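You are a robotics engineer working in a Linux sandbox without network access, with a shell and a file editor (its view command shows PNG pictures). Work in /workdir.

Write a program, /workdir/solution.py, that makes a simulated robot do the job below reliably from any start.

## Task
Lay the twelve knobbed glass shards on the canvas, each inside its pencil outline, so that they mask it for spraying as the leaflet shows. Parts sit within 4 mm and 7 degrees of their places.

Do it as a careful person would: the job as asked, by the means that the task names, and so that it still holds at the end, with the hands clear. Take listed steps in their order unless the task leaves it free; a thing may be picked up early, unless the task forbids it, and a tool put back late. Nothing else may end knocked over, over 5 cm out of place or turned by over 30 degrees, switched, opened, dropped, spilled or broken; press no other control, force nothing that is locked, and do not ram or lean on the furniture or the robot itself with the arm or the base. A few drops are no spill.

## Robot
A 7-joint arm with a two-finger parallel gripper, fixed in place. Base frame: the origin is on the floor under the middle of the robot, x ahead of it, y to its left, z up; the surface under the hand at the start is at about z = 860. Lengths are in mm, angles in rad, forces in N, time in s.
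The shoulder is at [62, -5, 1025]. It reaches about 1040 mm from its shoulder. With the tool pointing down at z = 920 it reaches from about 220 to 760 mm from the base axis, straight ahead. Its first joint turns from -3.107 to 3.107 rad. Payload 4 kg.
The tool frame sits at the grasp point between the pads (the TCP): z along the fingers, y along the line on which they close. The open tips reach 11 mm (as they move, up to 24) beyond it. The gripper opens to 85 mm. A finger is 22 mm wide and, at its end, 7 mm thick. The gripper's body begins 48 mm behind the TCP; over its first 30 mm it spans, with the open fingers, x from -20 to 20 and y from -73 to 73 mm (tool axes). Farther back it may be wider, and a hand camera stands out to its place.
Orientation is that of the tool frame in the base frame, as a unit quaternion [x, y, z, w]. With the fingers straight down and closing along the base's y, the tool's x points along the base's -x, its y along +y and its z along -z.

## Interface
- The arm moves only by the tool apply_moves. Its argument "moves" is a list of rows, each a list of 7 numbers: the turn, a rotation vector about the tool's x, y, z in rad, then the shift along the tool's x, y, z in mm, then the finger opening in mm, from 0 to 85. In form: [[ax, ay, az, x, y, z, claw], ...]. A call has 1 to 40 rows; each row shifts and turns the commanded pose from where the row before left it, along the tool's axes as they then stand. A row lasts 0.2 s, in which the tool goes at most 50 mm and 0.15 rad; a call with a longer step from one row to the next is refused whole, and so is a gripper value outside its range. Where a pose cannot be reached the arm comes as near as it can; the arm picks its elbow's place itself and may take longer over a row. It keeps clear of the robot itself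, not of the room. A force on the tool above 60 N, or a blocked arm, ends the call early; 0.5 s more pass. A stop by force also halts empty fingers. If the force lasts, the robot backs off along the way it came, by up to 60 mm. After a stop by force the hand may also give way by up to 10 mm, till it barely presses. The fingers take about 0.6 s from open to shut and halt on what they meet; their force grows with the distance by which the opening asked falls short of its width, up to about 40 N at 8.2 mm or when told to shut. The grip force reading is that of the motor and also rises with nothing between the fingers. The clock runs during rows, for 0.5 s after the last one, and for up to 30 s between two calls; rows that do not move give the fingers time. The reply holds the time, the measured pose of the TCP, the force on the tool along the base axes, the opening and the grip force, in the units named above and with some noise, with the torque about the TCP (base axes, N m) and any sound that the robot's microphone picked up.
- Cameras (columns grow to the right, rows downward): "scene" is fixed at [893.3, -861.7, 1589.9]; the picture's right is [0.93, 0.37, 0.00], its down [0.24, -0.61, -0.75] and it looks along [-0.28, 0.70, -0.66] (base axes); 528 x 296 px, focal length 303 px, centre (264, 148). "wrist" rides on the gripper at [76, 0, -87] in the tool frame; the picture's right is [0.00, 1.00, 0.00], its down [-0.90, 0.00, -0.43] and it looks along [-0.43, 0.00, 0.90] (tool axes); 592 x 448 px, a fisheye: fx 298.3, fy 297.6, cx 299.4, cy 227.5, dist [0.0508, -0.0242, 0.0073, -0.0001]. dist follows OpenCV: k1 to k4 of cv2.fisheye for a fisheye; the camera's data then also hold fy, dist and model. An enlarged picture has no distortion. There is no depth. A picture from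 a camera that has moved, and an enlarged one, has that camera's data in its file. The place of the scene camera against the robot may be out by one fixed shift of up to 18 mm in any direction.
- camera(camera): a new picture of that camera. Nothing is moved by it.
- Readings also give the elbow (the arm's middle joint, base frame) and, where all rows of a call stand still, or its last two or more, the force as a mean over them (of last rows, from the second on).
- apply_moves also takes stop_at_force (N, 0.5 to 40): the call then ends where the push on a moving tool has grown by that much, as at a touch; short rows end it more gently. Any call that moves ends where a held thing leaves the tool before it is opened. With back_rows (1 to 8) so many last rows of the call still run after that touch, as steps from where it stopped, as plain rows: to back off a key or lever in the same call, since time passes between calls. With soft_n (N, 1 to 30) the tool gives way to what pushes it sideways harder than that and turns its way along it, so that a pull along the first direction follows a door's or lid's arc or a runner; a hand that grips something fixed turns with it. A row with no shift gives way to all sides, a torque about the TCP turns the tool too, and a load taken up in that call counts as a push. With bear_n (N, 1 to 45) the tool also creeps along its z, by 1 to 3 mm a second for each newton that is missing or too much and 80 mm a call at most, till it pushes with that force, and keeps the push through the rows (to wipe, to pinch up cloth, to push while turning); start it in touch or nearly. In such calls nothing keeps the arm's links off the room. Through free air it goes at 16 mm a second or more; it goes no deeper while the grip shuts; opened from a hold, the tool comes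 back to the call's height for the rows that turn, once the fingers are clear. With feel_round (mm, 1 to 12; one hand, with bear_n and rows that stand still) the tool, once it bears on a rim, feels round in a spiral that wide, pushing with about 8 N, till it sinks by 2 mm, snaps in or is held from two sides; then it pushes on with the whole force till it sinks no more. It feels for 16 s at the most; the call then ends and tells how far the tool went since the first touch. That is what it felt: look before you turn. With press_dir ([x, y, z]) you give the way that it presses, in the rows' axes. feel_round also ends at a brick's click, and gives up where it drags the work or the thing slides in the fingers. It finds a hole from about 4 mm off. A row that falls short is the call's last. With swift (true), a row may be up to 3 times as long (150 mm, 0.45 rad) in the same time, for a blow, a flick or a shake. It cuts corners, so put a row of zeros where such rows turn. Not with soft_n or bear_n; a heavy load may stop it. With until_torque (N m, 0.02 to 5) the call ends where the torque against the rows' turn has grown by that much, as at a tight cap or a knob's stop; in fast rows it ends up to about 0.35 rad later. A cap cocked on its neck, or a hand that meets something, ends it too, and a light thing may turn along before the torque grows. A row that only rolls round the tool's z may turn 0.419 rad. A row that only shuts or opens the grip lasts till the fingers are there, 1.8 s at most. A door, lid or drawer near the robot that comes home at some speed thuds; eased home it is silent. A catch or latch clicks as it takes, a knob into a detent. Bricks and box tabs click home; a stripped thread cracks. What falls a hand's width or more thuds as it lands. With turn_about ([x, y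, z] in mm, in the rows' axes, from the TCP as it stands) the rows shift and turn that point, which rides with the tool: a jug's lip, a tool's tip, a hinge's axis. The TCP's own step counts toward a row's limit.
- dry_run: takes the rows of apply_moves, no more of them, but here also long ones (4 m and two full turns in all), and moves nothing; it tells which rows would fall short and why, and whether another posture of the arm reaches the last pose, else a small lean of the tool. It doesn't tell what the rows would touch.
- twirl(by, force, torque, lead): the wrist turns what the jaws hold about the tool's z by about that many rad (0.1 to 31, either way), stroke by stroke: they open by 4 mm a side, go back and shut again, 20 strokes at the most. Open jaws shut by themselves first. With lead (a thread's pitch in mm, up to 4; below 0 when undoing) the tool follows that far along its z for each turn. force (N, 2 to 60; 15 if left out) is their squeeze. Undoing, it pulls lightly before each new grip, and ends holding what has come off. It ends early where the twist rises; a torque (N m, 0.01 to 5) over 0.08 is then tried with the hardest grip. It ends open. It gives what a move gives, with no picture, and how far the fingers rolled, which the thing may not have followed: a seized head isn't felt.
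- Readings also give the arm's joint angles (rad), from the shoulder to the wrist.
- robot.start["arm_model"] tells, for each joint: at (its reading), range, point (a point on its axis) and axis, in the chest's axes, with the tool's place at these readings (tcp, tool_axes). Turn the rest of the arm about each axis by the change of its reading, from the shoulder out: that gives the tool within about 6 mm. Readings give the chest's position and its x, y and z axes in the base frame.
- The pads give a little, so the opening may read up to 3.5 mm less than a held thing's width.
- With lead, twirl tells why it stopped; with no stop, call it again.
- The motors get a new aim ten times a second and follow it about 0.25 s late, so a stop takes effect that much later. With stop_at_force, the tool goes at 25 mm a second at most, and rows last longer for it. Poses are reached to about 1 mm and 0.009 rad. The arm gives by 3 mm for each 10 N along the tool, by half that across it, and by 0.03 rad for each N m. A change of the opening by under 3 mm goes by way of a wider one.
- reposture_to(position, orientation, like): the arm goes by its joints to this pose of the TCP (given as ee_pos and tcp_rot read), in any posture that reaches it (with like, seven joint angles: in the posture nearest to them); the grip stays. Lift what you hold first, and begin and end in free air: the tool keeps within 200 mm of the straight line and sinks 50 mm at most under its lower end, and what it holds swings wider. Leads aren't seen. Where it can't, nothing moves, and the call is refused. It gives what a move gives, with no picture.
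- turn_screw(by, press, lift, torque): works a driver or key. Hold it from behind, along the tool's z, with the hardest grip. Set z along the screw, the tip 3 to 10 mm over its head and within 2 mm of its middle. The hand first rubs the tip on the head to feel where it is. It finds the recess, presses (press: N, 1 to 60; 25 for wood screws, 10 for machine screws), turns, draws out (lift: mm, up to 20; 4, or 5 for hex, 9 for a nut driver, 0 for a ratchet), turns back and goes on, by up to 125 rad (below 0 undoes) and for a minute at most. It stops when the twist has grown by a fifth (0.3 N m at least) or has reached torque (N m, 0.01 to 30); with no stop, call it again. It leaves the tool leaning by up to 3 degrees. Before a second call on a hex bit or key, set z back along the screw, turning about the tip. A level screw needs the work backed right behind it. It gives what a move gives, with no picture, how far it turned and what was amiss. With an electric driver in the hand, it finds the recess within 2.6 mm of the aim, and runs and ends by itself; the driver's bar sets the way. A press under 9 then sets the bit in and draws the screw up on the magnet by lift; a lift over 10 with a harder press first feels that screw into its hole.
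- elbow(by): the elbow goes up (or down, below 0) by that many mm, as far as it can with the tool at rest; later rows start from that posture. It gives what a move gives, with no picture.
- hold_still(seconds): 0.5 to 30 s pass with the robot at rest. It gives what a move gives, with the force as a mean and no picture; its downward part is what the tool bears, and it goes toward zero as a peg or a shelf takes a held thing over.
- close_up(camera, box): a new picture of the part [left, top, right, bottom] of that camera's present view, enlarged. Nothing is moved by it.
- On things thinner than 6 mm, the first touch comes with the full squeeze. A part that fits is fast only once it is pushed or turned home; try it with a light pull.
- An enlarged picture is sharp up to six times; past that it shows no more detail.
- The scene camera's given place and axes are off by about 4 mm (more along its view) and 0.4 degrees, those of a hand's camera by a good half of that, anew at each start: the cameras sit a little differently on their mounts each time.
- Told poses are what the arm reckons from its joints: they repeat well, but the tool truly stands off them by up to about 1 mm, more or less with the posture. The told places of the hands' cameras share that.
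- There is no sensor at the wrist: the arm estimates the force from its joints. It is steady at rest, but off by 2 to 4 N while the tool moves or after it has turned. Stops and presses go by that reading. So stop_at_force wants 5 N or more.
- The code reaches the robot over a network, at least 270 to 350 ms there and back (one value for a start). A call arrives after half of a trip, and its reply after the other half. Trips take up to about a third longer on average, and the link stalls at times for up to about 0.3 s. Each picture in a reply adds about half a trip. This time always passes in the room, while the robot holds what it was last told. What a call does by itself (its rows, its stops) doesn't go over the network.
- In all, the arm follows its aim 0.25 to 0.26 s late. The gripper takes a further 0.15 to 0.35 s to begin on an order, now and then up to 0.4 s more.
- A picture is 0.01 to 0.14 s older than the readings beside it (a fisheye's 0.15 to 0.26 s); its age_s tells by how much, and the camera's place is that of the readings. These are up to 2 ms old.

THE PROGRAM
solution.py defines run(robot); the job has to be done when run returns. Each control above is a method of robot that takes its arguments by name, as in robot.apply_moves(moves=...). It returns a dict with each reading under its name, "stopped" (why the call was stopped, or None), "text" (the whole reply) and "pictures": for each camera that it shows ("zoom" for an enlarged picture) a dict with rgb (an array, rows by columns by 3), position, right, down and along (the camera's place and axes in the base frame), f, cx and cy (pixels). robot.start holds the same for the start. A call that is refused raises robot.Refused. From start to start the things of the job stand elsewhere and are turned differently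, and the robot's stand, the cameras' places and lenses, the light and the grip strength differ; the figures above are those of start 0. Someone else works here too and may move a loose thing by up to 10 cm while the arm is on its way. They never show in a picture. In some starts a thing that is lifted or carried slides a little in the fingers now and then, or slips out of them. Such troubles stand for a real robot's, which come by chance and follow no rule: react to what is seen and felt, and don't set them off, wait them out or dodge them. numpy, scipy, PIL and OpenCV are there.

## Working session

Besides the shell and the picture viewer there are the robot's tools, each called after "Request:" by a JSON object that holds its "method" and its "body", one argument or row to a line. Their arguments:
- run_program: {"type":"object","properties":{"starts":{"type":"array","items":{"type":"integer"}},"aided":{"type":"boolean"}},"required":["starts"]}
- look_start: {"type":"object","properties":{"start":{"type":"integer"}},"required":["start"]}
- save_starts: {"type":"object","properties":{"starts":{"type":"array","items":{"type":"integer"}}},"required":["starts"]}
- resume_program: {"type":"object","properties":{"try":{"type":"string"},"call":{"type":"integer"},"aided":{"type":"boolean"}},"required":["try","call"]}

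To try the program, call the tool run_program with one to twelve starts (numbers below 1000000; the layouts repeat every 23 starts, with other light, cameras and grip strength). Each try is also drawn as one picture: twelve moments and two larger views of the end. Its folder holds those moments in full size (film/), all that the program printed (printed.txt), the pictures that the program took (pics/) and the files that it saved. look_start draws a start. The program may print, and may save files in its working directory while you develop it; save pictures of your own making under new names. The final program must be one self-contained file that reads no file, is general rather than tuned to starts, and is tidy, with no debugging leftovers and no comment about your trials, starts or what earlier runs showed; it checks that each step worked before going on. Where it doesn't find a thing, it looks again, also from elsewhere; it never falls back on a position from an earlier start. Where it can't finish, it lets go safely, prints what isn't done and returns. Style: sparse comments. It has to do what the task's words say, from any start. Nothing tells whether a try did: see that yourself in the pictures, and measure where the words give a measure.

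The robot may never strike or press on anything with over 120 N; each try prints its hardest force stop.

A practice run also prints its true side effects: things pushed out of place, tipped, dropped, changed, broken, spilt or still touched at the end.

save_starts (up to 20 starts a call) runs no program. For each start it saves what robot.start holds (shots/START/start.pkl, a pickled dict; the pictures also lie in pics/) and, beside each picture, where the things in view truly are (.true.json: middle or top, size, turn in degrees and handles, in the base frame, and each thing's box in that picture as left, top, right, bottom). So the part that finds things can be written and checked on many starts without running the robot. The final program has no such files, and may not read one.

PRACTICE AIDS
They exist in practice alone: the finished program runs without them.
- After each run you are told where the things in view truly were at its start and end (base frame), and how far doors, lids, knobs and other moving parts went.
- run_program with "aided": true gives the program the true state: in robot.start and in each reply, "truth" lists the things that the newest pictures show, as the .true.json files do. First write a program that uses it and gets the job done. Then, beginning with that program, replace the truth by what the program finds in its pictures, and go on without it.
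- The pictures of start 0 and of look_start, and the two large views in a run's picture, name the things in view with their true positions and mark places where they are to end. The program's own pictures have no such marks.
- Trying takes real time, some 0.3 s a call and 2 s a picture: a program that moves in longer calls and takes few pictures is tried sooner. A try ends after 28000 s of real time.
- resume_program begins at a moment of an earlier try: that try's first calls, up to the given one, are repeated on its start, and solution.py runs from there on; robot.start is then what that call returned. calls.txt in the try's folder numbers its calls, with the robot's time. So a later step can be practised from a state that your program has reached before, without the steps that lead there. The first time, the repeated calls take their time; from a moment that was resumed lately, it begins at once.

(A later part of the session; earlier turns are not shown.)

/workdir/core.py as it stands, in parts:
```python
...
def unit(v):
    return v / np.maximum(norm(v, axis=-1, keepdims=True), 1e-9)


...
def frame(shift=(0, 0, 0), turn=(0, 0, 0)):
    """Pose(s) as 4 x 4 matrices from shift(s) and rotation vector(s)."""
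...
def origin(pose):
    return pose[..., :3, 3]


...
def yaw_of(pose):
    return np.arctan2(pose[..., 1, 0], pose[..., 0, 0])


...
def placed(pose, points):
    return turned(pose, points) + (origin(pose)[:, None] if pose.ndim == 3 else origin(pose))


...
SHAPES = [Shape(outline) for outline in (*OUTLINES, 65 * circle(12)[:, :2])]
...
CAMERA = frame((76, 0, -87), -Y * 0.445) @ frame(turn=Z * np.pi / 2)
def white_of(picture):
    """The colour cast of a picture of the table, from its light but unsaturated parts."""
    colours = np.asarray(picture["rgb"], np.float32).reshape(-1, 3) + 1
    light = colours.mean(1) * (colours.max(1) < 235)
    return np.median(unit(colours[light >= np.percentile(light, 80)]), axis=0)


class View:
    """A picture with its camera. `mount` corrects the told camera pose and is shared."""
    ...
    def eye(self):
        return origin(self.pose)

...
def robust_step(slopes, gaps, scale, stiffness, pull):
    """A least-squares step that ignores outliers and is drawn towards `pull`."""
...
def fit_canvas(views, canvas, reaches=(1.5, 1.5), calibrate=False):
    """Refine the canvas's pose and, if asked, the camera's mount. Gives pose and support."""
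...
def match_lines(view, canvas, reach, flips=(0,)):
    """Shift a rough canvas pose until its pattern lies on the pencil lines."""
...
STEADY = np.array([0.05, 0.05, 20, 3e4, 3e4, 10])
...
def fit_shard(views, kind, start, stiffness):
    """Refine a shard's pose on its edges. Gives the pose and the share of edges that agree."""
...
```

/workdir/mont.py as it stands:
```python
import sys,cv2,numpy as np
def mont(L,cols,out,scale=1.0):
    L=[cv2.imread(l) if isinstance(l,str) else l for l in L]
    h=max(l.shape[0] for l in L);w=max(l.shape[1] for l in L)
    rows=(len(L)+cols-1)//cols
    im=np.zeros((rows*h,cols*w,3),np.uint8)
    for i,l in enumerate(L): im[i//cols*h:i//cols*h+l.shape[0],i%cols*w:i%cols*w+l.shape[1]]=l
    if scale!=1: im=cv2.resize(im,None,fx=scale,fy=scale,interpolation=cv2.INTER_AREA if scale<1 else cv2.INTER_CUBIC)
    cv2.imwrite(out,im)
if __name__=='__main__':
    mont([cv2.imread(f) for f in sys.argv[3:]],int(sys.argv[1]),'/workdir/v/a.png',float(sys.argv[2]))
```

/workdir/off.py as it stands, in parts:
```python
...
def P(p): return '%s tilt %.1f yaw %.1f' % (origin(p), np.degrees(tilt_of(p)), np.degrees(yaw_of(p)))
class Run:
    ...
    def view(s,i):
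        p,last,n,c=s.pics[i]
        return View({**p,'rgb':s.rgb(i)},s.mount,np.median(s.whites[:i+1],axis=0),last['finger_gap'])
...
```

View /workdir/runs/020_start483019/film.png

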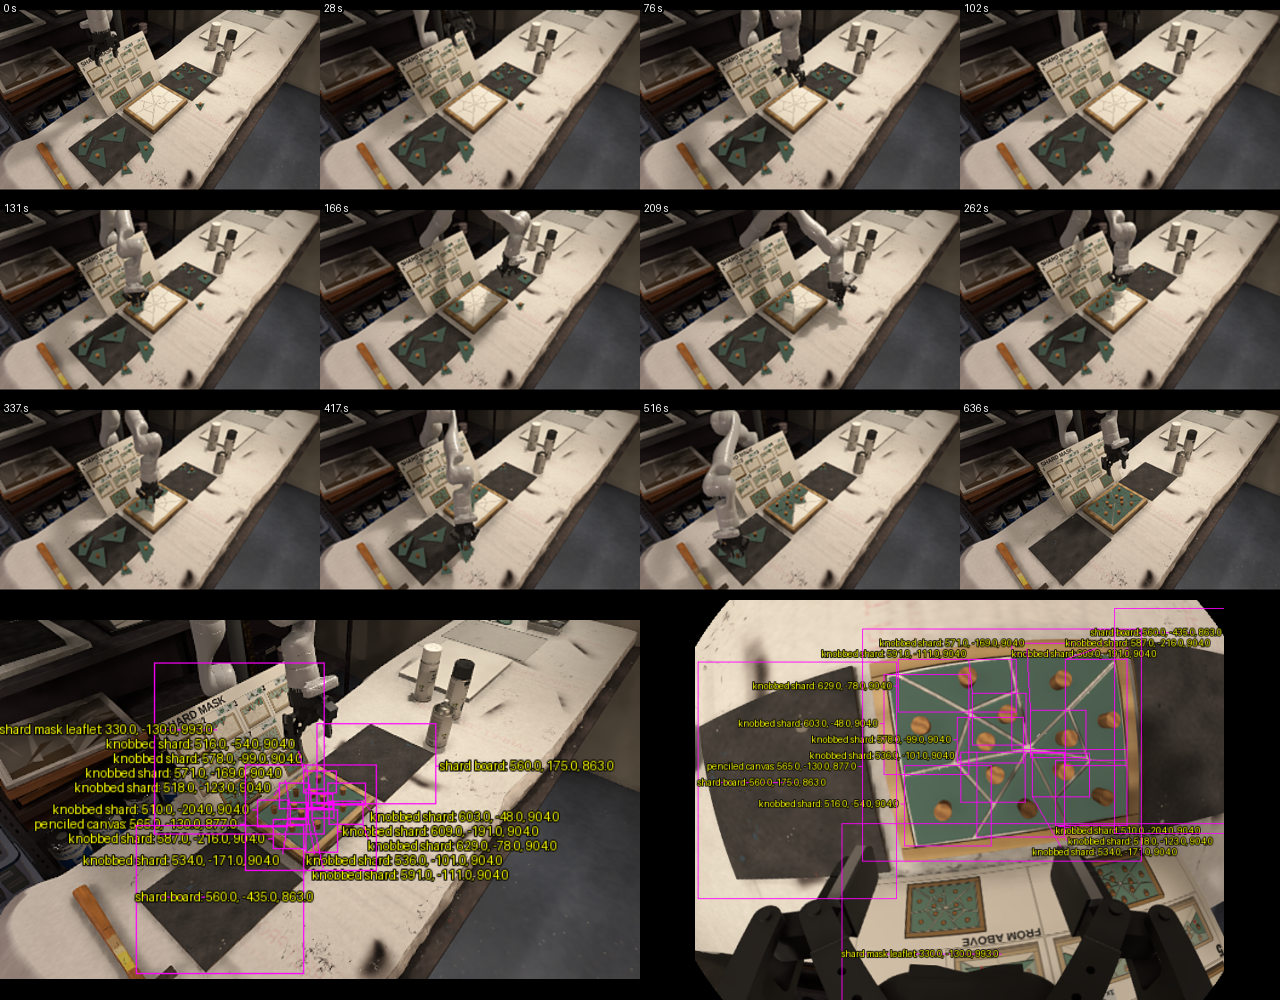

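```bash
cd /workdir && cat src/a_model.py src/b_vision.py
```

```text
"""Lay the twelve knobbed glass shards inside their pencil outlines on the canvas."""
from contextlib import suppress
from dataclasses import dataclass
from itertools import accumulate, product

import cv2
import numpy as np
from numpy.linalg import inv, norm
from scipy.spatial.transform import Rotation

# The leaflet's pattern in mm from the canvas's middle, two shards to a step, in its order.
OUTLINES = [
    [(-33.4, -117.0), (-23.2, -76.4), (-58.6, -32.2), (-87.0, -43.7), (-87.0, -117.0)],
    [(-7.7, -7.6), (-87.0, 54.2), (-87.0, -39.4)],
    [(-21.9, -71.4), (-7.0, -11.3), (-54.4, -30.5)],
    [(-55.9, 34.9), (-11.1, 64.6), (-14.8, 117.0), (-87.0, 117.0), (-87.0, 59.0)],
    [(29.4, -54.4), (-3.0, -12.8), (-17.0, -69.2)],
    [(-6.4, -3.8), (-10.8, 60.2), (-52.6, 32.4)],
    [(78.6, -117.0), (32.2, -57.7), (-18.2, -73.6), (-29.0, -117.0)],
    [(33.5, 43.3), (-7.0, 64.2), (-2.2, -2.5)],
    [(36.0, 46.4), (87.0, 111.6), (87.0, 117.0), (-10.6, 117.0), (-7.1, 68.9)],
    [(51.2, -2.3), (38.3, 42.6), (0.3, -5.9)],
    [(87.0, 0.1), (87.0, 104.9), (41.4, 46.6), (55.4, -2.0)],
    [(83.8, -117.0), (87.0, -117.0), (87.0, -3.7), (-0.1, -9.7)],
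]
GLASS, KNOB_R, KNOB_H = 4.0, 8.0, 20.0
CLOTH, FRAME, CANVAS_H, LIP = (90.0, 120.0), (110.0, 140.0), 32.0, 2.0
BOARD_H = 6.0
LEAFLET_HALF, LEAFLET_DEEP, LEAFLET_TOP = 210.0, 193.0, (-153.0, 265.0)
LEAFLET_PANELS = [(-147, -56, 29, 87), (64, 139, 21, 78), (-86, -14, 128, 159), (16, 87, 121, 159)]
CAN_R, CAN_H = 34.0, 200.0
TABLE_Z = 860.0

WIDE, OPEN, LOOSE, SHUT = 85.0, 30.0, 23.0, 6.0
X, Y, Z = np.eye(3)


class GiveUp(Exception):
    """The job cannot go on."""


class Retry(Exception):
    """A step went wrong and may be tried again."""


def unit(v):
    return v / np.maximum(norm(v, axis=-1, keepdims=True), 1e-9)


def dot(a, b):
    return (a * b).sum(-1)


def ramp(v, low, high):
    return np.clip((v - low) / (high - low), 0, 1)


def frame(shift=(0, 0, 0), turn=(0, 0, 0)):
    """Pose(s) as 4 x 4 matrices from shift(s) and rotation vector(s)."""
    shift, turn = np.broadcast_arrays(np.asarray(shift, float), np.asarray(turn, float))
    pose = np.zeros(shift.shape[:-1] + (4, 4))
    pose[..., :3, :3] = Rotation.from_rotvec(turn.copy()).as_matrix()
    pose[..., :3, 3] = shift
    pose[..., 3, 3] = 1
    return pose


def tool_of(reading):
    return frame(reading["ee_pos"], Rotation.from_quat(reading["tcp_rot"]).as_rotvec())


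def origin(pose):
    return pose[..., :3, 3]


def turn_of(pose):
    return Rotation.from_matrix(pose[..., :3, :3]).as_rotvec()


def yaw_of(pose):
    return np.arctan2(pose[..., 1, 0], pose[..., 0, 0])


def tilt_of(pose):
    return np.arccos(np.clip(pose[..., 2, 2], -1, 1))


def turned(pose, vectors):
    return vectors @ np.swapaxes(pose[..., :3, :3], -1, -2)


def placed(pose, points):
    return turned(pose, points) + (origin(pose)[:, None] if pose.ndim == 3 else origin(pose))


def raised(pose, height):
    return frame(Z * height) @ pose


def apart(a, b):
    """Distance and angle between two poses."""
    return norm(origin(a) - origin(b)), norm(turn_of(inv(a) @ b))


def grid(*axes):
    return np.stack(np.meshgrid(*axes, indexing="ij"), -1).reshape(-1, len(axes)).astype(float)


def span(half, step):
    return np.linspace(-half, half, 2 * int(round(half / step)) + 1)


def circle(count):
    angle = np.arange(count) * 2 * np.pi / count
    return np.c_[np.cos(angle), np.sin(angle), 0 * angle]


def rectangle(half, grow=0.0):
    return np.array([(-1, -1), (1, -1), (1, 1), (-1, 1)]) * np.add(half, grow)


def rim(corners, step, trim=1.5):
    """Points along a counter-clockwise polygon, and their outward normals."""
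    corners = np.c_[corners, np.zeros(len(corners))]
    points, normals = [], []
    for a, b in zip(corners, np.roll(corners, -1, 0)):
        length = norm(b - a)
        if length > 2 * trim:
            at = np.linspace(trim, length - trim, max(2, int(length / step)))
            points.append(a + at[:, None] * unit(b - a))
            normals.append(np.tile(np.cross(unit(b - a), Z), (len(at), 1)))
    return np.vstack(points), np.vstack(normals)


def tip_reach(gap):
    """How far the finger tips reach beyond the TCP at this opening."""
    return np.sqrt(57.0 ** 2 - (gap / 2 - 6) ** 2) - 33.0


class Shape:
    """One shard; its frame is on top of the glass, at the foot of the knob."""

    def __init__(self, outline):
        moments = cv2.moments(np.array(outline, np.float32))
        middle = np.array([moments["m10"], moments["m01"]]) / moments["m00"]
        self.home = frame((*middle, GLASS))
        flat = np.array(outline) - middle
        self.corners = np.c_[flat, np.zeros(len(flat))]
        self.radius = norm(flat, axis=1).max()
        self.points, self.normals = rim(flat, 2.0)
        points, normals = rim(flat, self.radius / 7, 5.0)
        self.inside = points - 2 * normals
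        self.outside = points + 2.5 * normals - Z * GLASS / 2
        edge = rim(flat, 14.0, 0.0)[0]
        self.underside = np.vstack([edge, edge[::2] * 0.6, [0 * Z]]) - Z * GLASS


# A disc stands for an unknown shard, of which only the knob can be made out.
SHAPES = [Shape(outline) for outline in (*OUTLINES, 65 * circle(12)[:, :2])]
KINDS, UNKNOWN = range(len(OUTLINES)), len(OUTLINES)
KNOB = Z * KNOB_H / 2
DOWN = frame(turn=X * np.pi)
CAMERA = frame((76, 0, -87), -Y * 0.445) @ frame(turn=Z * np.pi / 2)
def white_of(picture):
    """The colour cast of a picture of the table, from its light but unsaturated parts."""
    colours = np.asarray(picture["rgb"], np.float32).reshape(-1, 3) + 1
    light = colours.mean(1) * (colours.max(1) < 235)
    return np.median(unit(colours[light >= np.percentile(light, 80)]), axis=0)


class View:
    """A picture with its camera. `mount` corrects the told camera pose and is shared."""

    def __init__(self, picture, mount, white, gap):
        self.lens, self.mount = picture, mount
        self.told = frame(picture["position"])
        axes = np.column_stack([picture[name] for name in ("right", "down", "along")])
        self.told[:3, :3] = Rotation.from_matrix(axes).as_matrix()
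        self.rgb = cv2.GaussianBlur(np.asarray(picture["rgb"], np.float32), (0, 0), 0.7)
        self.clear = np.ones(self.rgb.shape[:2], np.float32)
        self.mask_hand(gap)
        smooth = cv2.GaussianBlur(self.rgb, (0, 0), 0.8)
        self.grey = smooth.mean(2)
        red, green, blue = cv2.split(np.minimum(smooth * (white.max() / white), 255))
        level = (red + green + blue) / 3 + 8
        tint, warmth = (green - 0.65 * red - 0.35 * blue) / level, (red - blue) / level
        self.green = ramp(tint, 0.04, 0.1) * ramp(green - np.maximum(1.02 * red, blue), -2, 1)
        # Wood turns pale and yellow where the red channel saturates.
        glare = ramp(red, 200, 255)
        self.wood = ramp(warmth + 0.08 * glare, 0.2, 0.34)
        self.knob = ramp(warmth + 0.1 * glare, 0.26, 0.4) * ramp(0.15 * glare - tint, 0.02, 0.06)

    def mask_hand(self, gap):
        tip, inner = tip_reach(gap), gap / 2
        boxes = [((-12.5, 12.5), (inner - 1.5, inner + 9), (tip - 45, tip + 1.5)),
                 ((-9, 9), (inner, inner + 17), (tip - 45, tip - 6)),
                 ((-20, 20), (inner - 4, inner + 28), (-50, tip - 39)),
                 ((-20, 20), (inner / 2, inner + 50), (-60, tip - 50)),
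                 ((-20, 30), (0, 120), (-80, -56))]
        eye = inv(CAMERA @ self.mount)
        for box, side in product(boxes, (1, -1)):
            corners = self.image_of(placed(eye, grid(*box) * (1, side, 1)))
            hull = cv2.convexHull(np.clip(corners, -2e4, 2e4).astype(np.int32))
            cv2.fillConvexPoly(self.clear, hull, 0)

    @property
    def pose(self):
        return self.told @ self.mount

    @property
    def eye(self):
        return origin(self.pose)

    def image_of(self, local):
        return project(self.lens, local) - 0.5

    def pixels(self, points):
        return self.image_of(placed(inv(self.pose), points))

    def sample(self, layer, points):
        at = np.clip(self.pixels(points), -9, 9999).astype(np.float32).reshape(-1, 2)
        padded = np.resize(at, (len(at) // 1024 + 1, 1024, 2))
        values = cv2.remap(layer, padded, None, cv2.INTER_LINEAR)
        tail = layer.shape[2:]
        return values.reshape(-1, *tail)[:len(at)].reshape(points.shape[:-1] + tail)

    def sees(self, points):
        return self.sample(self.clear, points) > 0.99

    def pixel_size(self, point):
        return placed(inv(self.pose), point)[2] / self.lens["f"]

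    def ray(self, pixel):
        """The direction of a pixel of an enlarged picture."""
        flat = (np.add(pixel, 0.5) - (self.lens["cx"], self.lens["cy"])) / self.lens["f"]
        return turned(self.pose, unit(np.append(flat, 1)))

    def across(self, points, along, outward, reach, pixel):
        """Sample points that cross each edge point at right angles to the line of sight."""
        side = unit(np.cross(along, points - self.eye))
        side *= np.sign(dot(side, outward))[:, None]
        offsets = span(reach, max(pixel / 2, reach / 40))
        return side, offsets, points[:, None] + offsets[:, None] * side[:, None]


def project(lens, local):
    if lens.get("dist") is None:
        scale = 1 / np.maximum(local[..., 2:], 1.0)
    else:
        radius = norm(local[..., :2], axis=-1, keepdims=True) + 1e-9
        angle = np.arctan2(radius, local[..., 2:])
        scale = angle * np.polyval([*lens["dist"][::-1], 1], angle ** 2) / radius
    focal = (lens["f"], lens.get("fy", lens["f"]))
    return local[..., :2] * scale * focal + (lens["cx"], lens["cy"])


def peaks(offsets, response, strength):
    """Where each row of `response` peaks, refined on `strength`, and how high."""
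    rows = np.arange(len(response))
    best = np.clip(response.argmax(1), 1, len(offsets) - 2)
    left, top, right = (strength[rows, best + shift] for shift in (-1, 0, 1))
    fine = np.clip((right - left) / np.maximum(2 * (2 * top - left - right), 1e-6), -1, 1)
    return offsets[best] + fine * (offsets[1] - offsets[0]), response[rows, best]


def shifted(profile, by):
    return profile[:, np.clip(np.arange(profile.shape[1]) + by, 0, profile.shape[1] - 1)]


def robust_step(slopes, gaps, scale, stiffness, pull):
    """A least-squares step that ignores outliers and is drawn towards `pull`."""
    step = np.zeros(slopes.shape[1])
    stiffness = np.diag(stiffness) if stiffness.ndim == 1 else stiffness
    for width in (4, 2, 1, 1, 1):
        weight = 1 / (1 + ((gaps - slopes @ step) / (scale * width)) ** 2) ** 2
        step = np.linalg.solve(slopes.T * weight @ slopes + stiffness,
                               slopes.T * weight @ gaps + stiffness @ pull)
    return step


def edge_slopes(pose, points, side):
    """How a small shift and turn of `pose`, in its own axes, moves the points sideways."""
    return np.hstack([side @ pose[:3, :3], np.cross(points - origin(pose), side) @ pose[:3, :3]])


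def borders(view, layer, points, along, normals, reach):
    """Where the layer ends near edge points: the points in sight, their sides and the offsets."""
    pixel = view.pixel_size(points.mean(0))
    flank = max(0.6, 2.5 * pixel)
    side, offsets, spots = view.across(points, along, normals, reach + flank, pixel)
    by = max(1, int(round(flank / (offsets[1] - offsets[0]))))
    own, colour = view.sample(layer, spots), view.sample(view.rgb, spots)
    change = unit(shifted(colour, by) - shifted(colour, -by))
    slope = np.maximum(dot(shifted(colour, 1) - shifted(colour, -1), change), 0)
    border = ramp(shifted(own, -by) - shifted(own, by), 0.3, 0.8) * (abs(offsets) <= reach)
    gaps, height = peaks(offsets, border * slope, slope)
    seen = view.sees(points - side * flank) & view.sees(points + side * flank)
    seen &= view.sees(points + side * (gaps + flank)[:, None])
    return points[seen], side[seen], np.where(height > 0.3, gaps, np.inf)[seen]


def joined(parts):
    return [np.concatenate(part) for part in zip(*parts)]


LINES = joined(rim(outline, 3.0, 3.0) for outline in OUTLINES)


def pencil_lines(view, canvas, reach):
    """Like `borders`, for the pencil lines that nothing covers."""
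    points, normals = placed(canvas, LINES[0]), turned(canvas, LINES[1])
    pixel = view.pixel_size(origin(canvas))
    flank = max(0.8, 2.2 * pixel)
    side, offsets, spots = view.across(points, np.cross(Z, normals), normals, reach + flank, pixel)
    by = int(round(flank / (offsets[1] - offsets[0])))
    blue = view.sample(view.rgb, spots)[..., 2] + 10
    dip = 1 - blue / np.minimum(shifted(blue, -by), shifted(blue, by))
    gaps, height = peaks(offsets, dip * (abs(offsets) <= reach), -blue)
    bare = view.sees(spots).all(1) & (view.sample(view.green, spots).max(1) < 0.3)
    bare &= view.sample(view.knob, spots).max(1) < 0.5
    return points[bare], side[bare], np.where(height > 0.08, gaps, np.inf)[bare]


def frame_edges(view, canvas, reach):
    """The inner border of the canvas's wooden frame."""
    points, outward = rim(rectangle(CLOTH, -0.3), 4.0, 5.0)
    points += np.outer(dot(outward, placed(inv(canvas), view.eye) - points) > 0, Z * LIP)
    normals = turned(canvas, -outward)
    edges = borders(view, view.wood, placed(canvas, points), np.cross(Z, normals), normals, reach)
    bare = view.sample(view.green, edges[0] - edges[1]) < 0.3
    return [part[bare] for part in edges]


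def fit_canvas(views, canvas, reaches=(1.5, 1.5), calibrate=False):
    """Refine the canvas's pose and, if asked, the camera's mount. Gives pose and support."""
    mount = views[0].mount
    stiffness = np.array([1, 1, 0.1, 1e6, 1e6, 1e3] + [1] * 3 + [3e5] * 3)
    if not calibrate:
        stiffness[2:5] = stiffness[6:] = 1e12
    for reach in reaches:
        slopes, gaps = [], []
        for view in views:
            finders = (frame_edges, pencil_lines) if reach < 2 else (frame_edges,)
            points, side, gap = joined(find(view, canvas, reach) for find in finders)
            slopes.append(np.hstack([edge_slopes(canvas, points, side),
                                     -edge_slopes(view.pose, points, side)]))
            gaps.append(gap)
        slopes, gaps = np.vstack(slopes), np.concatenate(gaps)
        found = np.isfinite(gaps)
        pull = np.r_[np.zeros(6), -origin(mount), -turn_of(mount)] * calibrate
        step = robust_step(slopes[found], gaps[found], reach / 4, stiffness, pull)
        canvas = canvas @ frame(step[:3], step[3:6])
        if calibrate:
            mount[:] = mount @ frame(step[6:9], step[9:])
    return canvas, 1 - (abs(gaps - slopes @ step) > 0.6).sum() / (len(gaps) + 10)


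def best_match(views, layers, points, weights, middle, shifts, yaws):
    """The level pose near `middle` at which weighted points best match the views' layers."""
    best, best_score = None, -np.inf
    layers = [np.dstack([layer * view.clear, view.clear]) for view, layer in zip(views, layers)]
    for yaw in yaws:
        pose = middle @ frame(turn=Z * yaw)
        spots = placed(pose, points) + shifts[:, None]
        total = sum(view.sample(layer, spots) for view, layer in zip(views, layers))
        scores = total[..., 0] / np.maximum(total[..., 1], 1) @ weights
        if scores.max() > best_score:
            best, best_score = frame(shifts[scores.argmax()]) @ pose, scores.max()
    return best, best_score


def contrast(inside, outside):
    """Points, and weights that give the mean inside less the mean outside."""
    weights = np.r_[np.full(len(inside), 1 / len(inside)), np.full(len(outside), -1 / len(outside))]
    return np.vstack([inside, outside]), weights


def find_frame(views, middle):
    """The canvas's wooden frame, roughly and up to a half turn."""
    rings = [rim(rectangle(CLOTH, grow), 28.0, 8.0)[0] for grow in (9, -14, 32)]
    model = contrast(rings[0], np.vstack(rings[1:]))
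    pose, score = frame(middle), 0
    layers = [cv2.GaussianBlur(view.wood, (0, 0), 3) for view in views]
    for reach, step, yaws in ((380, 10, span(1.5, 0.1)), (14, 2, span(0.1, 0.02))):
        shifts = grid(span(min(reach, 200), step), span(reach, step), [0])
        pose, score = best_match(views, layers, *model, pose, shifts, yaws)
    return pose if score > 0.4 else None


def match_lines(view, canvas, reach, flips=(0,)):
    """Shift a rough canvas pose until its pattern lies on the pencil lines."""
    pixel = view.pixel_size(origin(canvas))
    paper = cv2.morphologyEx(view.grey, cv2.MORPH_CLOSE, np.ones((9, 9)))
    ink = np.clip(1 - view.grey / (paper + 1), 0, 0.15) * (1 - view.wood)
    points = LINES[0][::3]
    swings = np.concatenate([flip + span(0.04, 0.02) for flip in flips])
    for blur, half, step, yaws in ((2.0, reach, 1.5, swings), (0.8, 2, 0.5, span(0.015, 0.005))):
        layer = cv2.GaussianBlur(ink, (0, 0), blur / pixel)
        shifts = grid(span(half, step), span(half, step), span(6 * step, 2 * step))
        canvas, _ = best_match([view], [layer], points, np.ones(len(points)), canvas, shifts, yaws)
    return canvas


def find_leaflet(views, middle):
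    """The pose of the leaflet's lower edge, x pointing out of its face, from its green panels."""
    def on_sheet(grow):
        flat = np.vstack([rim(rectangle(((b - a) / 2, (d - c) / 2), grow), 22.0)[0][:, :2]
                          + ((a + b) / 2, (c + d) / 2) for a, b, c, d in LEAFLET_PANELS])
        return flat[:, :1] * Y + flat[:, 1:] * unit(np.insert(LEAFLET_TOP, 1, 0))

    model = contrast(on_sheet(-7), on_sheet(9))
    pose, score = frame(middle), 0
    for blur, reach, step, yaws in ((3, 400, 12, span(0.6, 0.1)), (1.5, 16, 2, span(0.1, 0.02))):
        layers = [cv2.GaussianBlur(view.green, (0, 0), blur) for view in views]
        shifts = grid(span(min(reach, 250), step), span(reach, step), [0])
        pose, score = best_match(views, layers, *model, pose, shifts, yaws)
    return pose if score > 0.33 else None


def can_scores(views, feet):
    """How well upright cylinders standing at `feet` are outlined in the views."""
    heights = np.linspace(15, 120, 8)[:, None] * Z
    total, count = np.zeros(len(feet)), np.zeros(len(feet))
    for view in views:
        light = np.log(view.grey + 15)
        side = unit(np.cross(Z, feet - view.eye))[:, None]
        step = norm(feet - view.eye, axis=1)[:, None, None] / view.lens["f"] * 2
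        edges, seen = [], True
        for way in (side, -side):
            wall = feet[:, None] + heights + way * (CAN_R - 1)
            jump = view.sample(light, wall + way * step) - view.sample(light, wall - way * step)
            edges.append(ramp(abs(jump), 0.04, 0.25).mean(1))
            seen &= view.sees(wall + way * step).all(1)
        total += np.minimum(*edges) * seen
        count += seen
    return total / (count + 1)


def find_cans(views, middle):
    feet = middle + grid(span(350, 4), span(760, 4), [0])
    scores = can_scores(views, feet)
    cans = []
    while scores.max() > 0.5:
        cans.append(feet[scores.argmax()])
        scores[norm(feet - cans[-1], axis=1) < 2 * CAN_R] = 0
    return cans


def find_knobs(view, height):
    """Rays to the middles of the knobs in an enlarged picture."""
    mask = cv2.morphologyEx((view.knob * view.clear > 0.5).astype(np.uint8), cv2.MORPH_CLOSE,
                            np.ones((3, 3), np.uint8))
    mask = cv2.morphologyEx(mask, cv2.MORPH_OPEN, np.ones((5, 5), np.uint8))
    _, _, stats, middles = cv2.connectedComponentsWithStats(mask)
    rays = []
    for stat, middle in zip(stats[1:], middles[1:]):
        ray = view.ray(middle)
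        if ray[2] > -0.3:
            continue
        point = view.eye + ray * (height - view.eye[2]) / ray[2]
        area = stat[cv2.CC_STAT_AREA] * view.pixel_size(point) ** 2 * (ray @ view.pose[:3, 2])
        around = point + np.vstack([circle(24) * 12, circle(24) * 18])
        if 100 < area < 750 and view.sample(view.green, around).mean() > 0.08:
            rays.append(ray)
    return rays


def behind_knob(points, eye):
    """Which points, in the shard's frame, the knob hides from the eye."""
    sight = unit(eye - points)
    to_axis = np.linspace(2, KNOB_H, 7)[:, None, None] * Z - points
    ahead = np.maximum(dot(to_axis, sight), 0)
    return (norm(to_axis - ahead[..., None] * sight, axis=-1) < KNOB_R + 1.2).any(0)


def glass_edges(view, shape, pose, reach):
    eye = placed(inv(pose), view.eye)
    lower = (dot(shape.normals, eye - shape.points) > 0) == (eye[2] > 0)
    points = shape.points - np.outer(lower, Z * GLASS)
    shown = ~behind_knob(points, eye)
    normals = shape.normals[shown]
    return borders(view, view.green, placed(pose, points[shown]),
                   turned(pose, np.cross(Z, normals)), turned(pose, normals), reach)


def knob_edges(view, pose, reach):
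    eye = placed(inv(pose), view.eye)
    ring = circle(24)
    caps = ring * KNOB_R + np.outer((ring @ eye > KNOB_R) != (eye[2] > KNOB_H / 2), Z * KNOB_H)
    flank = unit(np.cross(Z, eye)) * np.repeat([1, -1], 5)[:, None]
    walls = flank * KNOB_R + np.outer(np.tile(np.linspace(2, KNOB_H - 2, 5), 2), Z)
    points, along, normals = joined([(caps, np.cross(Z, ring), ring),
                                     (walls, np.tile(Z, (len(walls), 1)), flank)])
    return borders(view, view.knob, placed(pose, points), turned(pose, along),
                   turned(pose, normals), reach)


FREE = np.array([1e-3, 1e-3, 1e-2, 3, 3, 0.1])
RESTING = np.array([1e-3, 1e-3, 0.1, 100, 100, 0.1])
STEADY = np.array([0.05, 0.05, 20, 3e4, 3e4, 10])
PINCHED = np.array([0.3, 10, 20, 1e6, 1e5, 100])


def fit_shard(views, kind, start, stiffness):
    """Refine a shard's pose on its edges. Gives the pose and the share of edges that agree."""
    pose = start
    for reach in (4, 2.5, 1.5, 1):
        knob = [knob_edges(view, pose, reach) for view in views]
        glass = joined(knob if kind == UNKNOWN else
                       [glass_edges(view, SHAPES[kind], pose, reach) for view in views])
        points, side, gaps = joined([glass] + knob)
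        found = np.isfinite(gaps)
        if found.sum() < 12:
            return start, 0.0
        slopes, back = edge_slopes(pose, points, side), inv(pose) @ start
        step = robust_step(slopes[found], gaps[found], reach / 3, stiffness,
                           np.r_[origin(back), turn_of(back)])
        pose = pose @ frame(step[:3], step[3:])
    glass, knob = np.split(np.exp(-((gaps - slopes @ step) / 0.5) ** 2), [len(glass[0])])
    return pose, glass.sum() / (len(glass) + 3) * (0.75 + 0.25 * knob.sum() / (len(knob) + 1))


def fit_held(view, kind, start, pinch):
    """The pose of a shard whose knob may have slid or spun between pads closing along `pinch`."""
    pinch = unit(turned(inv(start), pinch) * (1, 1, 0))
    axes = np.kron(np.eye(2), [np.cross(pinch, Z), pinch, Z])
    best, merit = start, 0.15
    for ahead, spin in grid(span(5, 5), span(0.3, 0.15)):
        guess = start @ frame(ahead * axes[0, :3], spin * Z)
        pose, support = fit_shard([view], kind, guess, axes.T * PINCHED @ axes)
        doubt = np.dot(apart(start, pose), (0.02, 0.5))
        if support - doubt > merit:
            best, merit = pose, support - doubt
    return best


def fit_knob(views, knob):
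    """Like `fit_shard`, from the knob alone; it counts only with glass round its foot."""
    starts = frame(knob, np.vstack([0 * Z, 0.45 * circle(6)])) @ frame(-KNOB)
    pose, support = max((fit_shard(views, UNKNOWN, start, FREE) for start in starts),
                        key=lambda fit: fit[1])
    foot = placed(pose, circle(24) * (KNOB_R + 3))
    return pose, support * (np.mean([view.sample(view.green, foot) for view in views]) > 0.4)


def stances(tilts):
    """Orientations of a shard: all ways round, at these tilts in every direction."""
    leans = np.vstack([circle(max(1, int(28 * np.sin(tilt)))) * tilt for tilt in tilts])
    spins = frame(turn=np.outer(np.arange(60) * np.pi / 30, Z))
    return (frame(turn=leans)[:, None] @ spins).reshape(-1, 4, 4)


def identify(views, knob, kinds, turns, stiffness):
    """For each kind, the best pose and support of a shard whose knob's middle is at `knob`."""
    poses = frame(knob) @ turns @ frame(-KNOB)
    layers = [(view.green - 0.5) * view.clear * (1 - view.knob) for view in views]
    guesses = []
    for kind in kinds:
        points, weights = contrast(SHAPES[kind].inside, SHAPES[kind].outside)
        spots = placed(poses, points)
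        scores = sum(view.sample(layer, spots) @ weights for view, layer in zip(views, layers))
        for _ in range(3):
            best = scores.argmax()
            guesses.append((scores[best], kind, best))
            scores[(turns[:, :3, :3] * turns[best, :3, :3]).sum((1, 2)) > 2.7] = -np.inf
    fits = {}
    for _, kind, best in sorted(guesses, reverse=True)[:12]:
        fit = fit_shard(views, kind, poses[best], stiffness)
        if kind not in fits or fit[1] > fits[kind][1]:
            fits[kind] = fit
    return fits
```

```bash
cd /workdir && cat > t21.py <<'EOF'
from off import *
import json
d=sys.argv[1]; y0=float(sys.argv[2]); K=int(sys.argv[3])
files=sorted(glob.glob(d+'/pics/*.png'))[2:]
def pic(f):
    j=json.load(open(f[:-3]+'json')); j['rgb']=cv2.imread(f)[...,::-1]; return j
white=np.median([white_of(pic(f)) for f in files[:5]],axis=0); mount=np.eye(4)
views=[View(pic(f),mount,white,85) for f in files[5:11]]
rough=frame((565,y0,892)); seen=[origin(match_lines(v,rough,12)) for v in views]
slopes = np.vstack([np.hstack([np.eye(3), -view.told[:3, :3]]) for view in views])
step = robust_step(slopes, (seen - origin(rough)).ravel(), 2.0,np.array([0, 0, 0, 0.02, 0.02, 0.02]), np.zeros(6)); mount[:]=frame(step[3:])
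canvas,s=fit_canvas(views, frame(step[:3]) @ rough, [1.5] * 8, calibrate=True); print(P(canvas),s)
for f in files[11:]:
    v=View(pic(f),mount,white,30)
    home=canvas@SHAPES[K].home
    if norm(v.eye-origin(home))>350: continue
    p,s=fit_shard([v],K,home,STEADY)
    if s>.3:
        c,sc=fit_canvas([v],canvas)
        mis=lambda g: norm((placed(p,SHAPES[K].corners)-placed(g,SHAPES[K].corners))[:,:2],axis=1).max()
        print(f[-12:],'dist',round(norm(v.eye-origin(home))),round(s,2),'abs',origin(p)-origin(home),'rel',origin(p)-origin(c@SHAPES[K].home),round(np.degrees(yaw_of(p)),1),'mis',round(mis(home),2),round(mis(c@SHAPES[K].home),2),round(sc,2))
EOF
python3 t21.py runs/020_start483019 -130 6; python3 t21.py runs/020_start529021 -130 9;  python3 t21.py runs/019_start46000 -130 11
```

```text
[ 565.3 -129.6  892.4] tilt 0.1 yaw -0.0 1.0
256_zoom.png dist 151 0.55 abs [ 3.6 -2.   0. ] rel [ 3.2 -2.2  0. ] 0.8 mis 4.74 4.61 1.0
258_zoom.png dist 145 0.65 abs [ 0.  -0.1  0. ] rel [-0.3 -0.1  0. ] 0.0 mis 0.22 0.39 1.0
262_zoom.png dist 201 0.65 abs [-2.2  0.1  0. ] rel [-2.2 -0.1  0. ] -0.1 mis 2.24 2.28 1.0
377_zoom.png dist 171 0.64 abs [-2.6 -0.   0. ] rel [-3.3  0.   0. ] -0.1 mis 2.68 3.31 0.98
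381_zoom.png dist 211 0.86 abs [-2.5  0.6  0. ] rel [-2.7  0.7  0. ] -0.2 mis 2.7 2.88 1.0
383_zoom.png dist 260 0.78 abs [-2.5  0.4  0. ] rel [-2.5  0.3  0. ] -0.1 mis 2.55 2.54 1.0
[ 564.1 -129.8  891.9] tilt 0.1 yaw 0.4 1.0
290_zoom.png dist 141 0.59 abs [ 1.9 -1.5  0. ] rel [ 1.3 -1.7  0. ] 2.3 mis 3.48 3.31 0.85
292_zoom.png dist 134 0.61 abs [0.8 0.3 0. ] rel [0.2 0.1 0. ] 1.4 mis 1.26 0.75 0.84
295_zoom.png dist 135 0.57 abs [1.  0.8 0. ] rel [0.3 0.6 0. ] 0.6 mis 1.37 0.9 0.82
299_zoom.png dist 197 0.85 abs [-0.2  1.9 -0. ] rel [-0.2  1.9 -0. ] 0.1 mis 2.07 2.08 1.0
311_zoom.png dist 177 0.47 abs [-0.2  1.2 -0. ] rel [-0.3  1.7 -0. ] 0.2 mis 1.32 1.81 0.95
313_zoom.png dist 153 0.59 abs [-0.2  1.4 -0. ] rel [-0.1  1.8 -0. ] 0.1 mis 1.51 1.92 0.92
315_zoom.png dist 146 0.79 abs [-0.   1.5 -0. ] rel [ 0.1  1.8 -0. ] 0.1 mis 1.62 2.0 0.92
318_zoom.png dist 147 0.8 abs [ 0.3  1.6 -0. ] rel [ 0.2  1.8 -0. ] 0.2 mis 1.75 1.95 0.92
323_zoom.png dist 203 0.74 abs [ 0.3  1.8 -0. ] rel [-0.1  2.1 -0. ] -0.0 mis 1.97 2.26 1.0
334_zoom.png dist 190 0.44 abs [-0.4  1.1 -0. ] rel [-0.6  1.5 -0. ] 0.2 mis 1.23 1.63 0.86
336_zoom.png dist 167 0.7 abs [-0.4  1.4 -0. ] rel [-0.8  1.7 -0. ] 0.4 mis 1.47 1.99 0.89
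338_zoom.png dist 161 0.54 abs [-0.4  1.2 -0. ] rel [-0.9  1.5 -0. ] 0.3 mis 1.3 1.78 0.91
343_zoom.png dist 208 0.74 abs [-0.3  1.3 -0. ] rel [ 0.   1.6 -0. ] 0.1 mis 1.5 1.68 0.97
345_zoom.png dist 263 0.81 abs [-0.6  1.8 -0. ] rel [-0.3  1.8 -0. ] 0.1 mis 2.06 1.93 1.0
347_zoom.png dist 258 0.77 abs [ 0.   1.9 -0. ] rel [-0.3  2.  -0. ] 0.1 mis 2.04 2.22 1.0
[ 564.4 -131.   891.9] tilt 0.2 yaw 0.1 0.8713329081632653
340_zoom.png dist 142 0.42 abs [-2.5  1.1  0. ] rel [-2.6  1.6  0. ] 0.2 mis 2.79 3.33 0.74
342_zoom.png dist 136 0.6 abs [0.1 1.1 0.1] rel [-0.3  1.8  0.1] 0.1 mis 1.14 1.84 0.94
346_zoom.png dist 199 0.68 abs [2.3 1.1 0.1] rel [1.2 1.1 0.1] 0.0 mis 2.58 2.24 0.94
359_zoom.png dist 292 0.37 abs [2.5 1.6 0. ] rel [2.3 1.4 0. ] 1.0 mis 4.15 3.75 0.73
361_zoom.png dist 260 0.55 abs [ 1.8  1.8 -0. ] rel [ 1.8  1.4 -0. ] -0.0 mis 2.74 2.46 0.81
364_zoom.png dist 278 0.84 abs [2.1 1.8 0. ] rel [1.8 1.8 0. ] 0.1 mis 2.78 2.56 0.98
366_zoom.png dist 260 0.57 abs [ 2.   1.8 -0. ] rel [ 1.8  1.4 -0. ] -0.0 mis 2.8 2.43 0.81
368_zoom.png dist 277 0.85 abs [2.2 1.5 0. ] rel [1.8 1.6 0. ] 0.0 mis 2.71 2.46 0.99
```

```bash
cd /workdir && sed -n 250,266p runs/020_start483019/calls.txt; ls runs/020_start483019/pics | grep png | sed -n 75,95p | tr '\n' ' '; cat runs/020_start483019/pics/258_zoom.json; cat > t22.py <<'EOF'
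from off import *
import json,pickle
from multiprocessing import Pool
def pic(f):
    j=json.load(open(f[:-3]+'json')); j['rgb']=cv2.imread(f)[...,::-1]; return j
def one(d):
    cv2.setNumThreads(1)
    st=int(d.split('start')[1]); y0=-130+{11:50,17:50,8:100,10:100}.get(st%23,0)
    files=sorted(glob.glob(d+'/pics/*.png'))[2:]
    white=np.median([white_of(pic(f)) for f in files[:5]],axis=0); mount=np.eye(4)
    views=[View(pic(f),mount,white,85) for f in files[5:11]]
    rough=frame((565,y0,892)); seen=[origin(match_lines(v,rough,12)) for v in views]
    slopes = np.vstack([np.hstack([np.eye(3), -view.told[:3, :3]]) for view in views])
    step = robust_step(slopes, (seen - origin(rough)).ravel(), 2.0,np.array([0, 0, 0, 0.02, 0.02, 0.02]), np.zeros(6)); mount[:]=frame(step[3:])
    canvas,s=fit_canvas(views, frame(step[:3]) @ rough, [1.5] * 8, calibrate=True)
    out=[]; K=0; prev=None
    for f in files[11:]:
        if K>11: break
        v=View(pic(f),mount,white,16)
        tool=v.told@inv(CAMERA); home=canvas@SHAPES[K].home
        dist=norm(origin(tool)-origin(home))
        near=norm((origin(tool)+tool[:3,2]*18-origin(home))[:2])<12 and dist<40
        if near: prev=(f,v,tool); continue
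        if prev:
            v=View(pic(f),mount,white,30)
            a,sa=fit_shard([prev[1]],K,home,STEADY); b,sb=fit_shard([v],K,home,STEADY)
            ca,_=fit_canvas([prev[1]],canvas); cb,_=fit_canvas([v],canvas)
            mis=lambda p,g: norm((placed(p,SHAPES[K].corners)-placed(g@SHAPES[K].home,SHAPES[K].corners))[:,:2],axis=1).max()
            out.append(dict(st=st,K=K,f=prev[0],g=f,tool=prev[2],home=home,a=origin(a)-origin(ca@SHAPES[K].home),b=origin(b)-origin(cb@SHAPES[K].home),mis=mis(b,canvas),rel=mis(b,cb),sa=sa,sb=sb))
            prev=None
            if mis(b,canvas)<2.9: K+=1
    return out
if __name__=='__main__':
    R=sum(Pool(6).map(one,sorted(sum((glob.glob(f'runs/{n}_*') for n in sys.argv[1:]),[]))),[])
    pickle.dump(R,open('t22.pkl','wb')); print(len(R))
EOF
python3 t22.py 019 020; cat > t23.py <<'EOF'
from off import *
import pickle
R=pickle.load(open('t22.pkl','rb'))
m=np.array([r['mis'] for r in R]); print('abs',np.percentile(m,[50,75,90,95,98,100]),[(t,(m>t).sum()) for t in (1.5,1.8,2,2.3)])
m=np.array([r['rel'] for r in R]); print('rel',np.percentile(m,[50,75,90,95,98,100]),[(t,(m>t).sum()) for t in (1.5,1.8,2,2.3)])
for r in R:
    t=r['tool']; r['pitch']=np.arccos(-t[2,2]); x=unit(t[:3,0]*(1,1,0)); y=unit(t[:3,1]*(1,1,0)); d=r['b']-r['a']; r['d']=np.array([d@x,d@y]); r['e']=np.array([r['b']@x,r['b']@y])
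for lo,hi in ((0,.1),(.1,.35),(.35,.58),(.58,.74),(.74,1)):
    S=[r for r in R if lo<=r['pitch']<hi]
    if S: print(lo,hi,len(S),'shift',np.mean([r['d'] for r in S],0),np.std([r['d'] for r in S],0),'end',np.mean([r['e'] for r in S],0),np.std([r['e'] for r in S],0))
for r in sorted(R,key=lambda r:-r['rel'])[:22]: print(r['st'],r['K'],r['f'][-12:],'pitch',round(r['pitch'],2),'shift',r['d'],'end',r['e'],round(r['mis'],1),round(r['rel'],1),round(r['sa'],2),round(r['sb'],2),'z',round(r['tool'][2,3]-r['home'][2,3],1))
EOF
python3 t23.py
```

```text
250 479.1 s apply_moves
251 479.5 s close_up
252 482.3 s apply_moves
253 484.0 s apply_moves
254 485.6 s apply_moves
255 489.7 s apply_moves
256 490.0 s close_up
257 492.7 s apply_moves
258 493.1 s close_up
259 495.5 s apply_moves
260 495.8 s close_up
261 497.9 s apply_moves
262 499.7 s apply_moves
263 501.4 s apply_moves
264 501.7 s close_up
265 506.0 s apply_moves
266 506.3 s close_up
229_zoom.png 231_zoom.png 233_zoom.png 238_zoom.png 242_zoom.png 244_zoom.png 248_zoom.png 254_zoom.png 256_zoom.png 258_zoom.png 262_zoom.png 264_zoom.png 267_zoom.png 269_zoom.png 271_zoom.png 276_zoom.png 278_zoom.png 281_zoom.png 285_zoom.png 287_zoom.png 289_zoom.png {"position": [596.0, -225.6, 1038.9], "right": [-0.16, -0.9871, -0.0063], "down": [-0.9835, 0.16, -0.0849], "along": [0.0849, -0.0074, -0.9964], "f": 526.6, "cx": 288.0, "cy": 170.1, "age_s": 0.204}290
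abs [0.8 1.3 1.8 2.1 2.4 3.2] [(1.5, np.int64(53)), (1.8, np.int64(30)), (2, np.int64(19)), (2.3, np.int64(8))]
rel [0.7 1.3 1.9 2.2 2.4 2.8] [(1.5, np.int64(55)), (1.8, np.int64(35)), (2, np.int64(24)), (2.3, np.int64(9))]
0 0.1 174 shift [ 0.2 -0.1] [0.5 0.4] end [0.6 0. ] [0.6 0.4]
0.1 0.35 94 shift [-0.2  0.1] [0.5 0.4] end [0. 0.] [0.7 0.5]
0.35 0.58 19 shift [-0.4  0.1] [0.5 0.3] end [-0.3  0.1] [0.7 0.4]
0.58 0.74 3 shift [ 0.1 -0. ] [0.3 0.2] end [-0.3 -0.1] [0.2 0.3]
46000 2 116_zoom.png pitch 0.3 shift [ 1.  -0.1] end [ 2.5 -0.8] 3.2 2.8 0.78 0.74 z 28.2
345013 7 238_zoom.png pitch 0.0 shift [1.4 0.3] end [2.3 0.1] 2.5 2.8 0.7 0.82 z 25.8
69001 9 288_zoom.png pitch 0.01 shift [1.1 0.1] end [ 2.4 -0.3] 2.6 2.8 0.74 0.84 z 25.3
483019 5 215_zoom.png pitch 0.0 shift [ 1.5 -0.1] end [ 2.2 -0.6] 3.0 2.8 0.77 0.84 z 26.7
575005 0 067_zoom.png pitch 0.01 shift [0.5 0.6] end [1.9 0.4] 2.4 2.7 0.81 0.7 z 26.8
69001 2 113_zoom.png pitch 0.01 shift [1.  0.3] end [ 1.7 -0. ] 2.2 2.5 0.85 0.77 z 26.3
46000 5 199_zoom.png pitch 0.0 shift [1.2 0.2] end [ 1.9 -0.3] 2.9 2.4 0.67 0.83 z 27.6
575005 1 092_zoom.png pitch 0.0 shift [0.1 0.3] end [1.6 1.4] 2.3 2.3 0.89 0.84 z 25.5
506020 8 255_zoom.png pitch 0.3 shift [-0.8  0.6] end [-1.4  0.9] 2.2 2.3 0.56 0.51 z 29.6
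483019 6 258_zoom.png pitch 0.53 shift [-1.9  0.3] end [-2.2  0.4] 2.2 2.3 0.62 0.65 z 29.0
345013 10 320_zoom.png pitch 0.15 shift [ 0.5 -0.1] end [ 1.4 -0.1] 1.8 2.3 0.84 0.64 z 27.7
46000 11 342_zoom.png pitch 0.0 shift [1.5 1. ] end [ 1.3 -1. ] 2.6 2.2 0.6 0.68 z 26.4
483019 0 069_zoom.png pitch 0.0 shift [ 1.  -0.2] end [1.5 0.1] 2.4 2.2 0.55 0.69 z 25.9
368014 2 133_zoom.png pitch 0.0 shift [ 1.1 -0.2] end [ 1.3 -0.5] 1.8 2.2 0.84 0.68 z 26.7
414016 2 114_zoom.png pitch 0.0 shift [ 0.7 -0.4] end [1.6 0.2] 2.2 2.2 0.83 0.82 z 25.7
69001 11 347_zoom.png pitch 0.01 shift [ 2.5 -2. ] end [ 2.1 -0.5] 2.2 2.2 0.6 0.78 z 26.1
322012 2 114_zoom.png pitch 0.0 shift [0.9 0.2] end [ 1.3 -0. ] 2.0 2.2 0.82 0.68 z 25.8
575005 8 270_zoom.png pitch 0.31 shift [ 0.3 -0.1] end [0.  1.6] 1.7 2.1 0.74 0.79 z 27.5
529021 4 155_zoom.png pitch 0.01 shift [ 0.7 -0.4] end [2.  0.3] 1.9 2.1 0.76 0.83 z 26.3
69001 5 181_zoom.png pitch 0.31 shift [1.  1.3] end [1.3 1.5] 2.1 2.1 0.65 0.82 z 28.8
345013 4 175_zoom.png pitch 0.41 shift [ 0.1 -0.7] end [-1.3 -0.5] 1.7 2.1 0.42 0.58 z 28.2
529021 9 295_zoom.png pitch 0.01 shift [ 1.2 -0.6] end [1.9 0.1] 2.1 2.1 0.7 0.85 z 26.2
```

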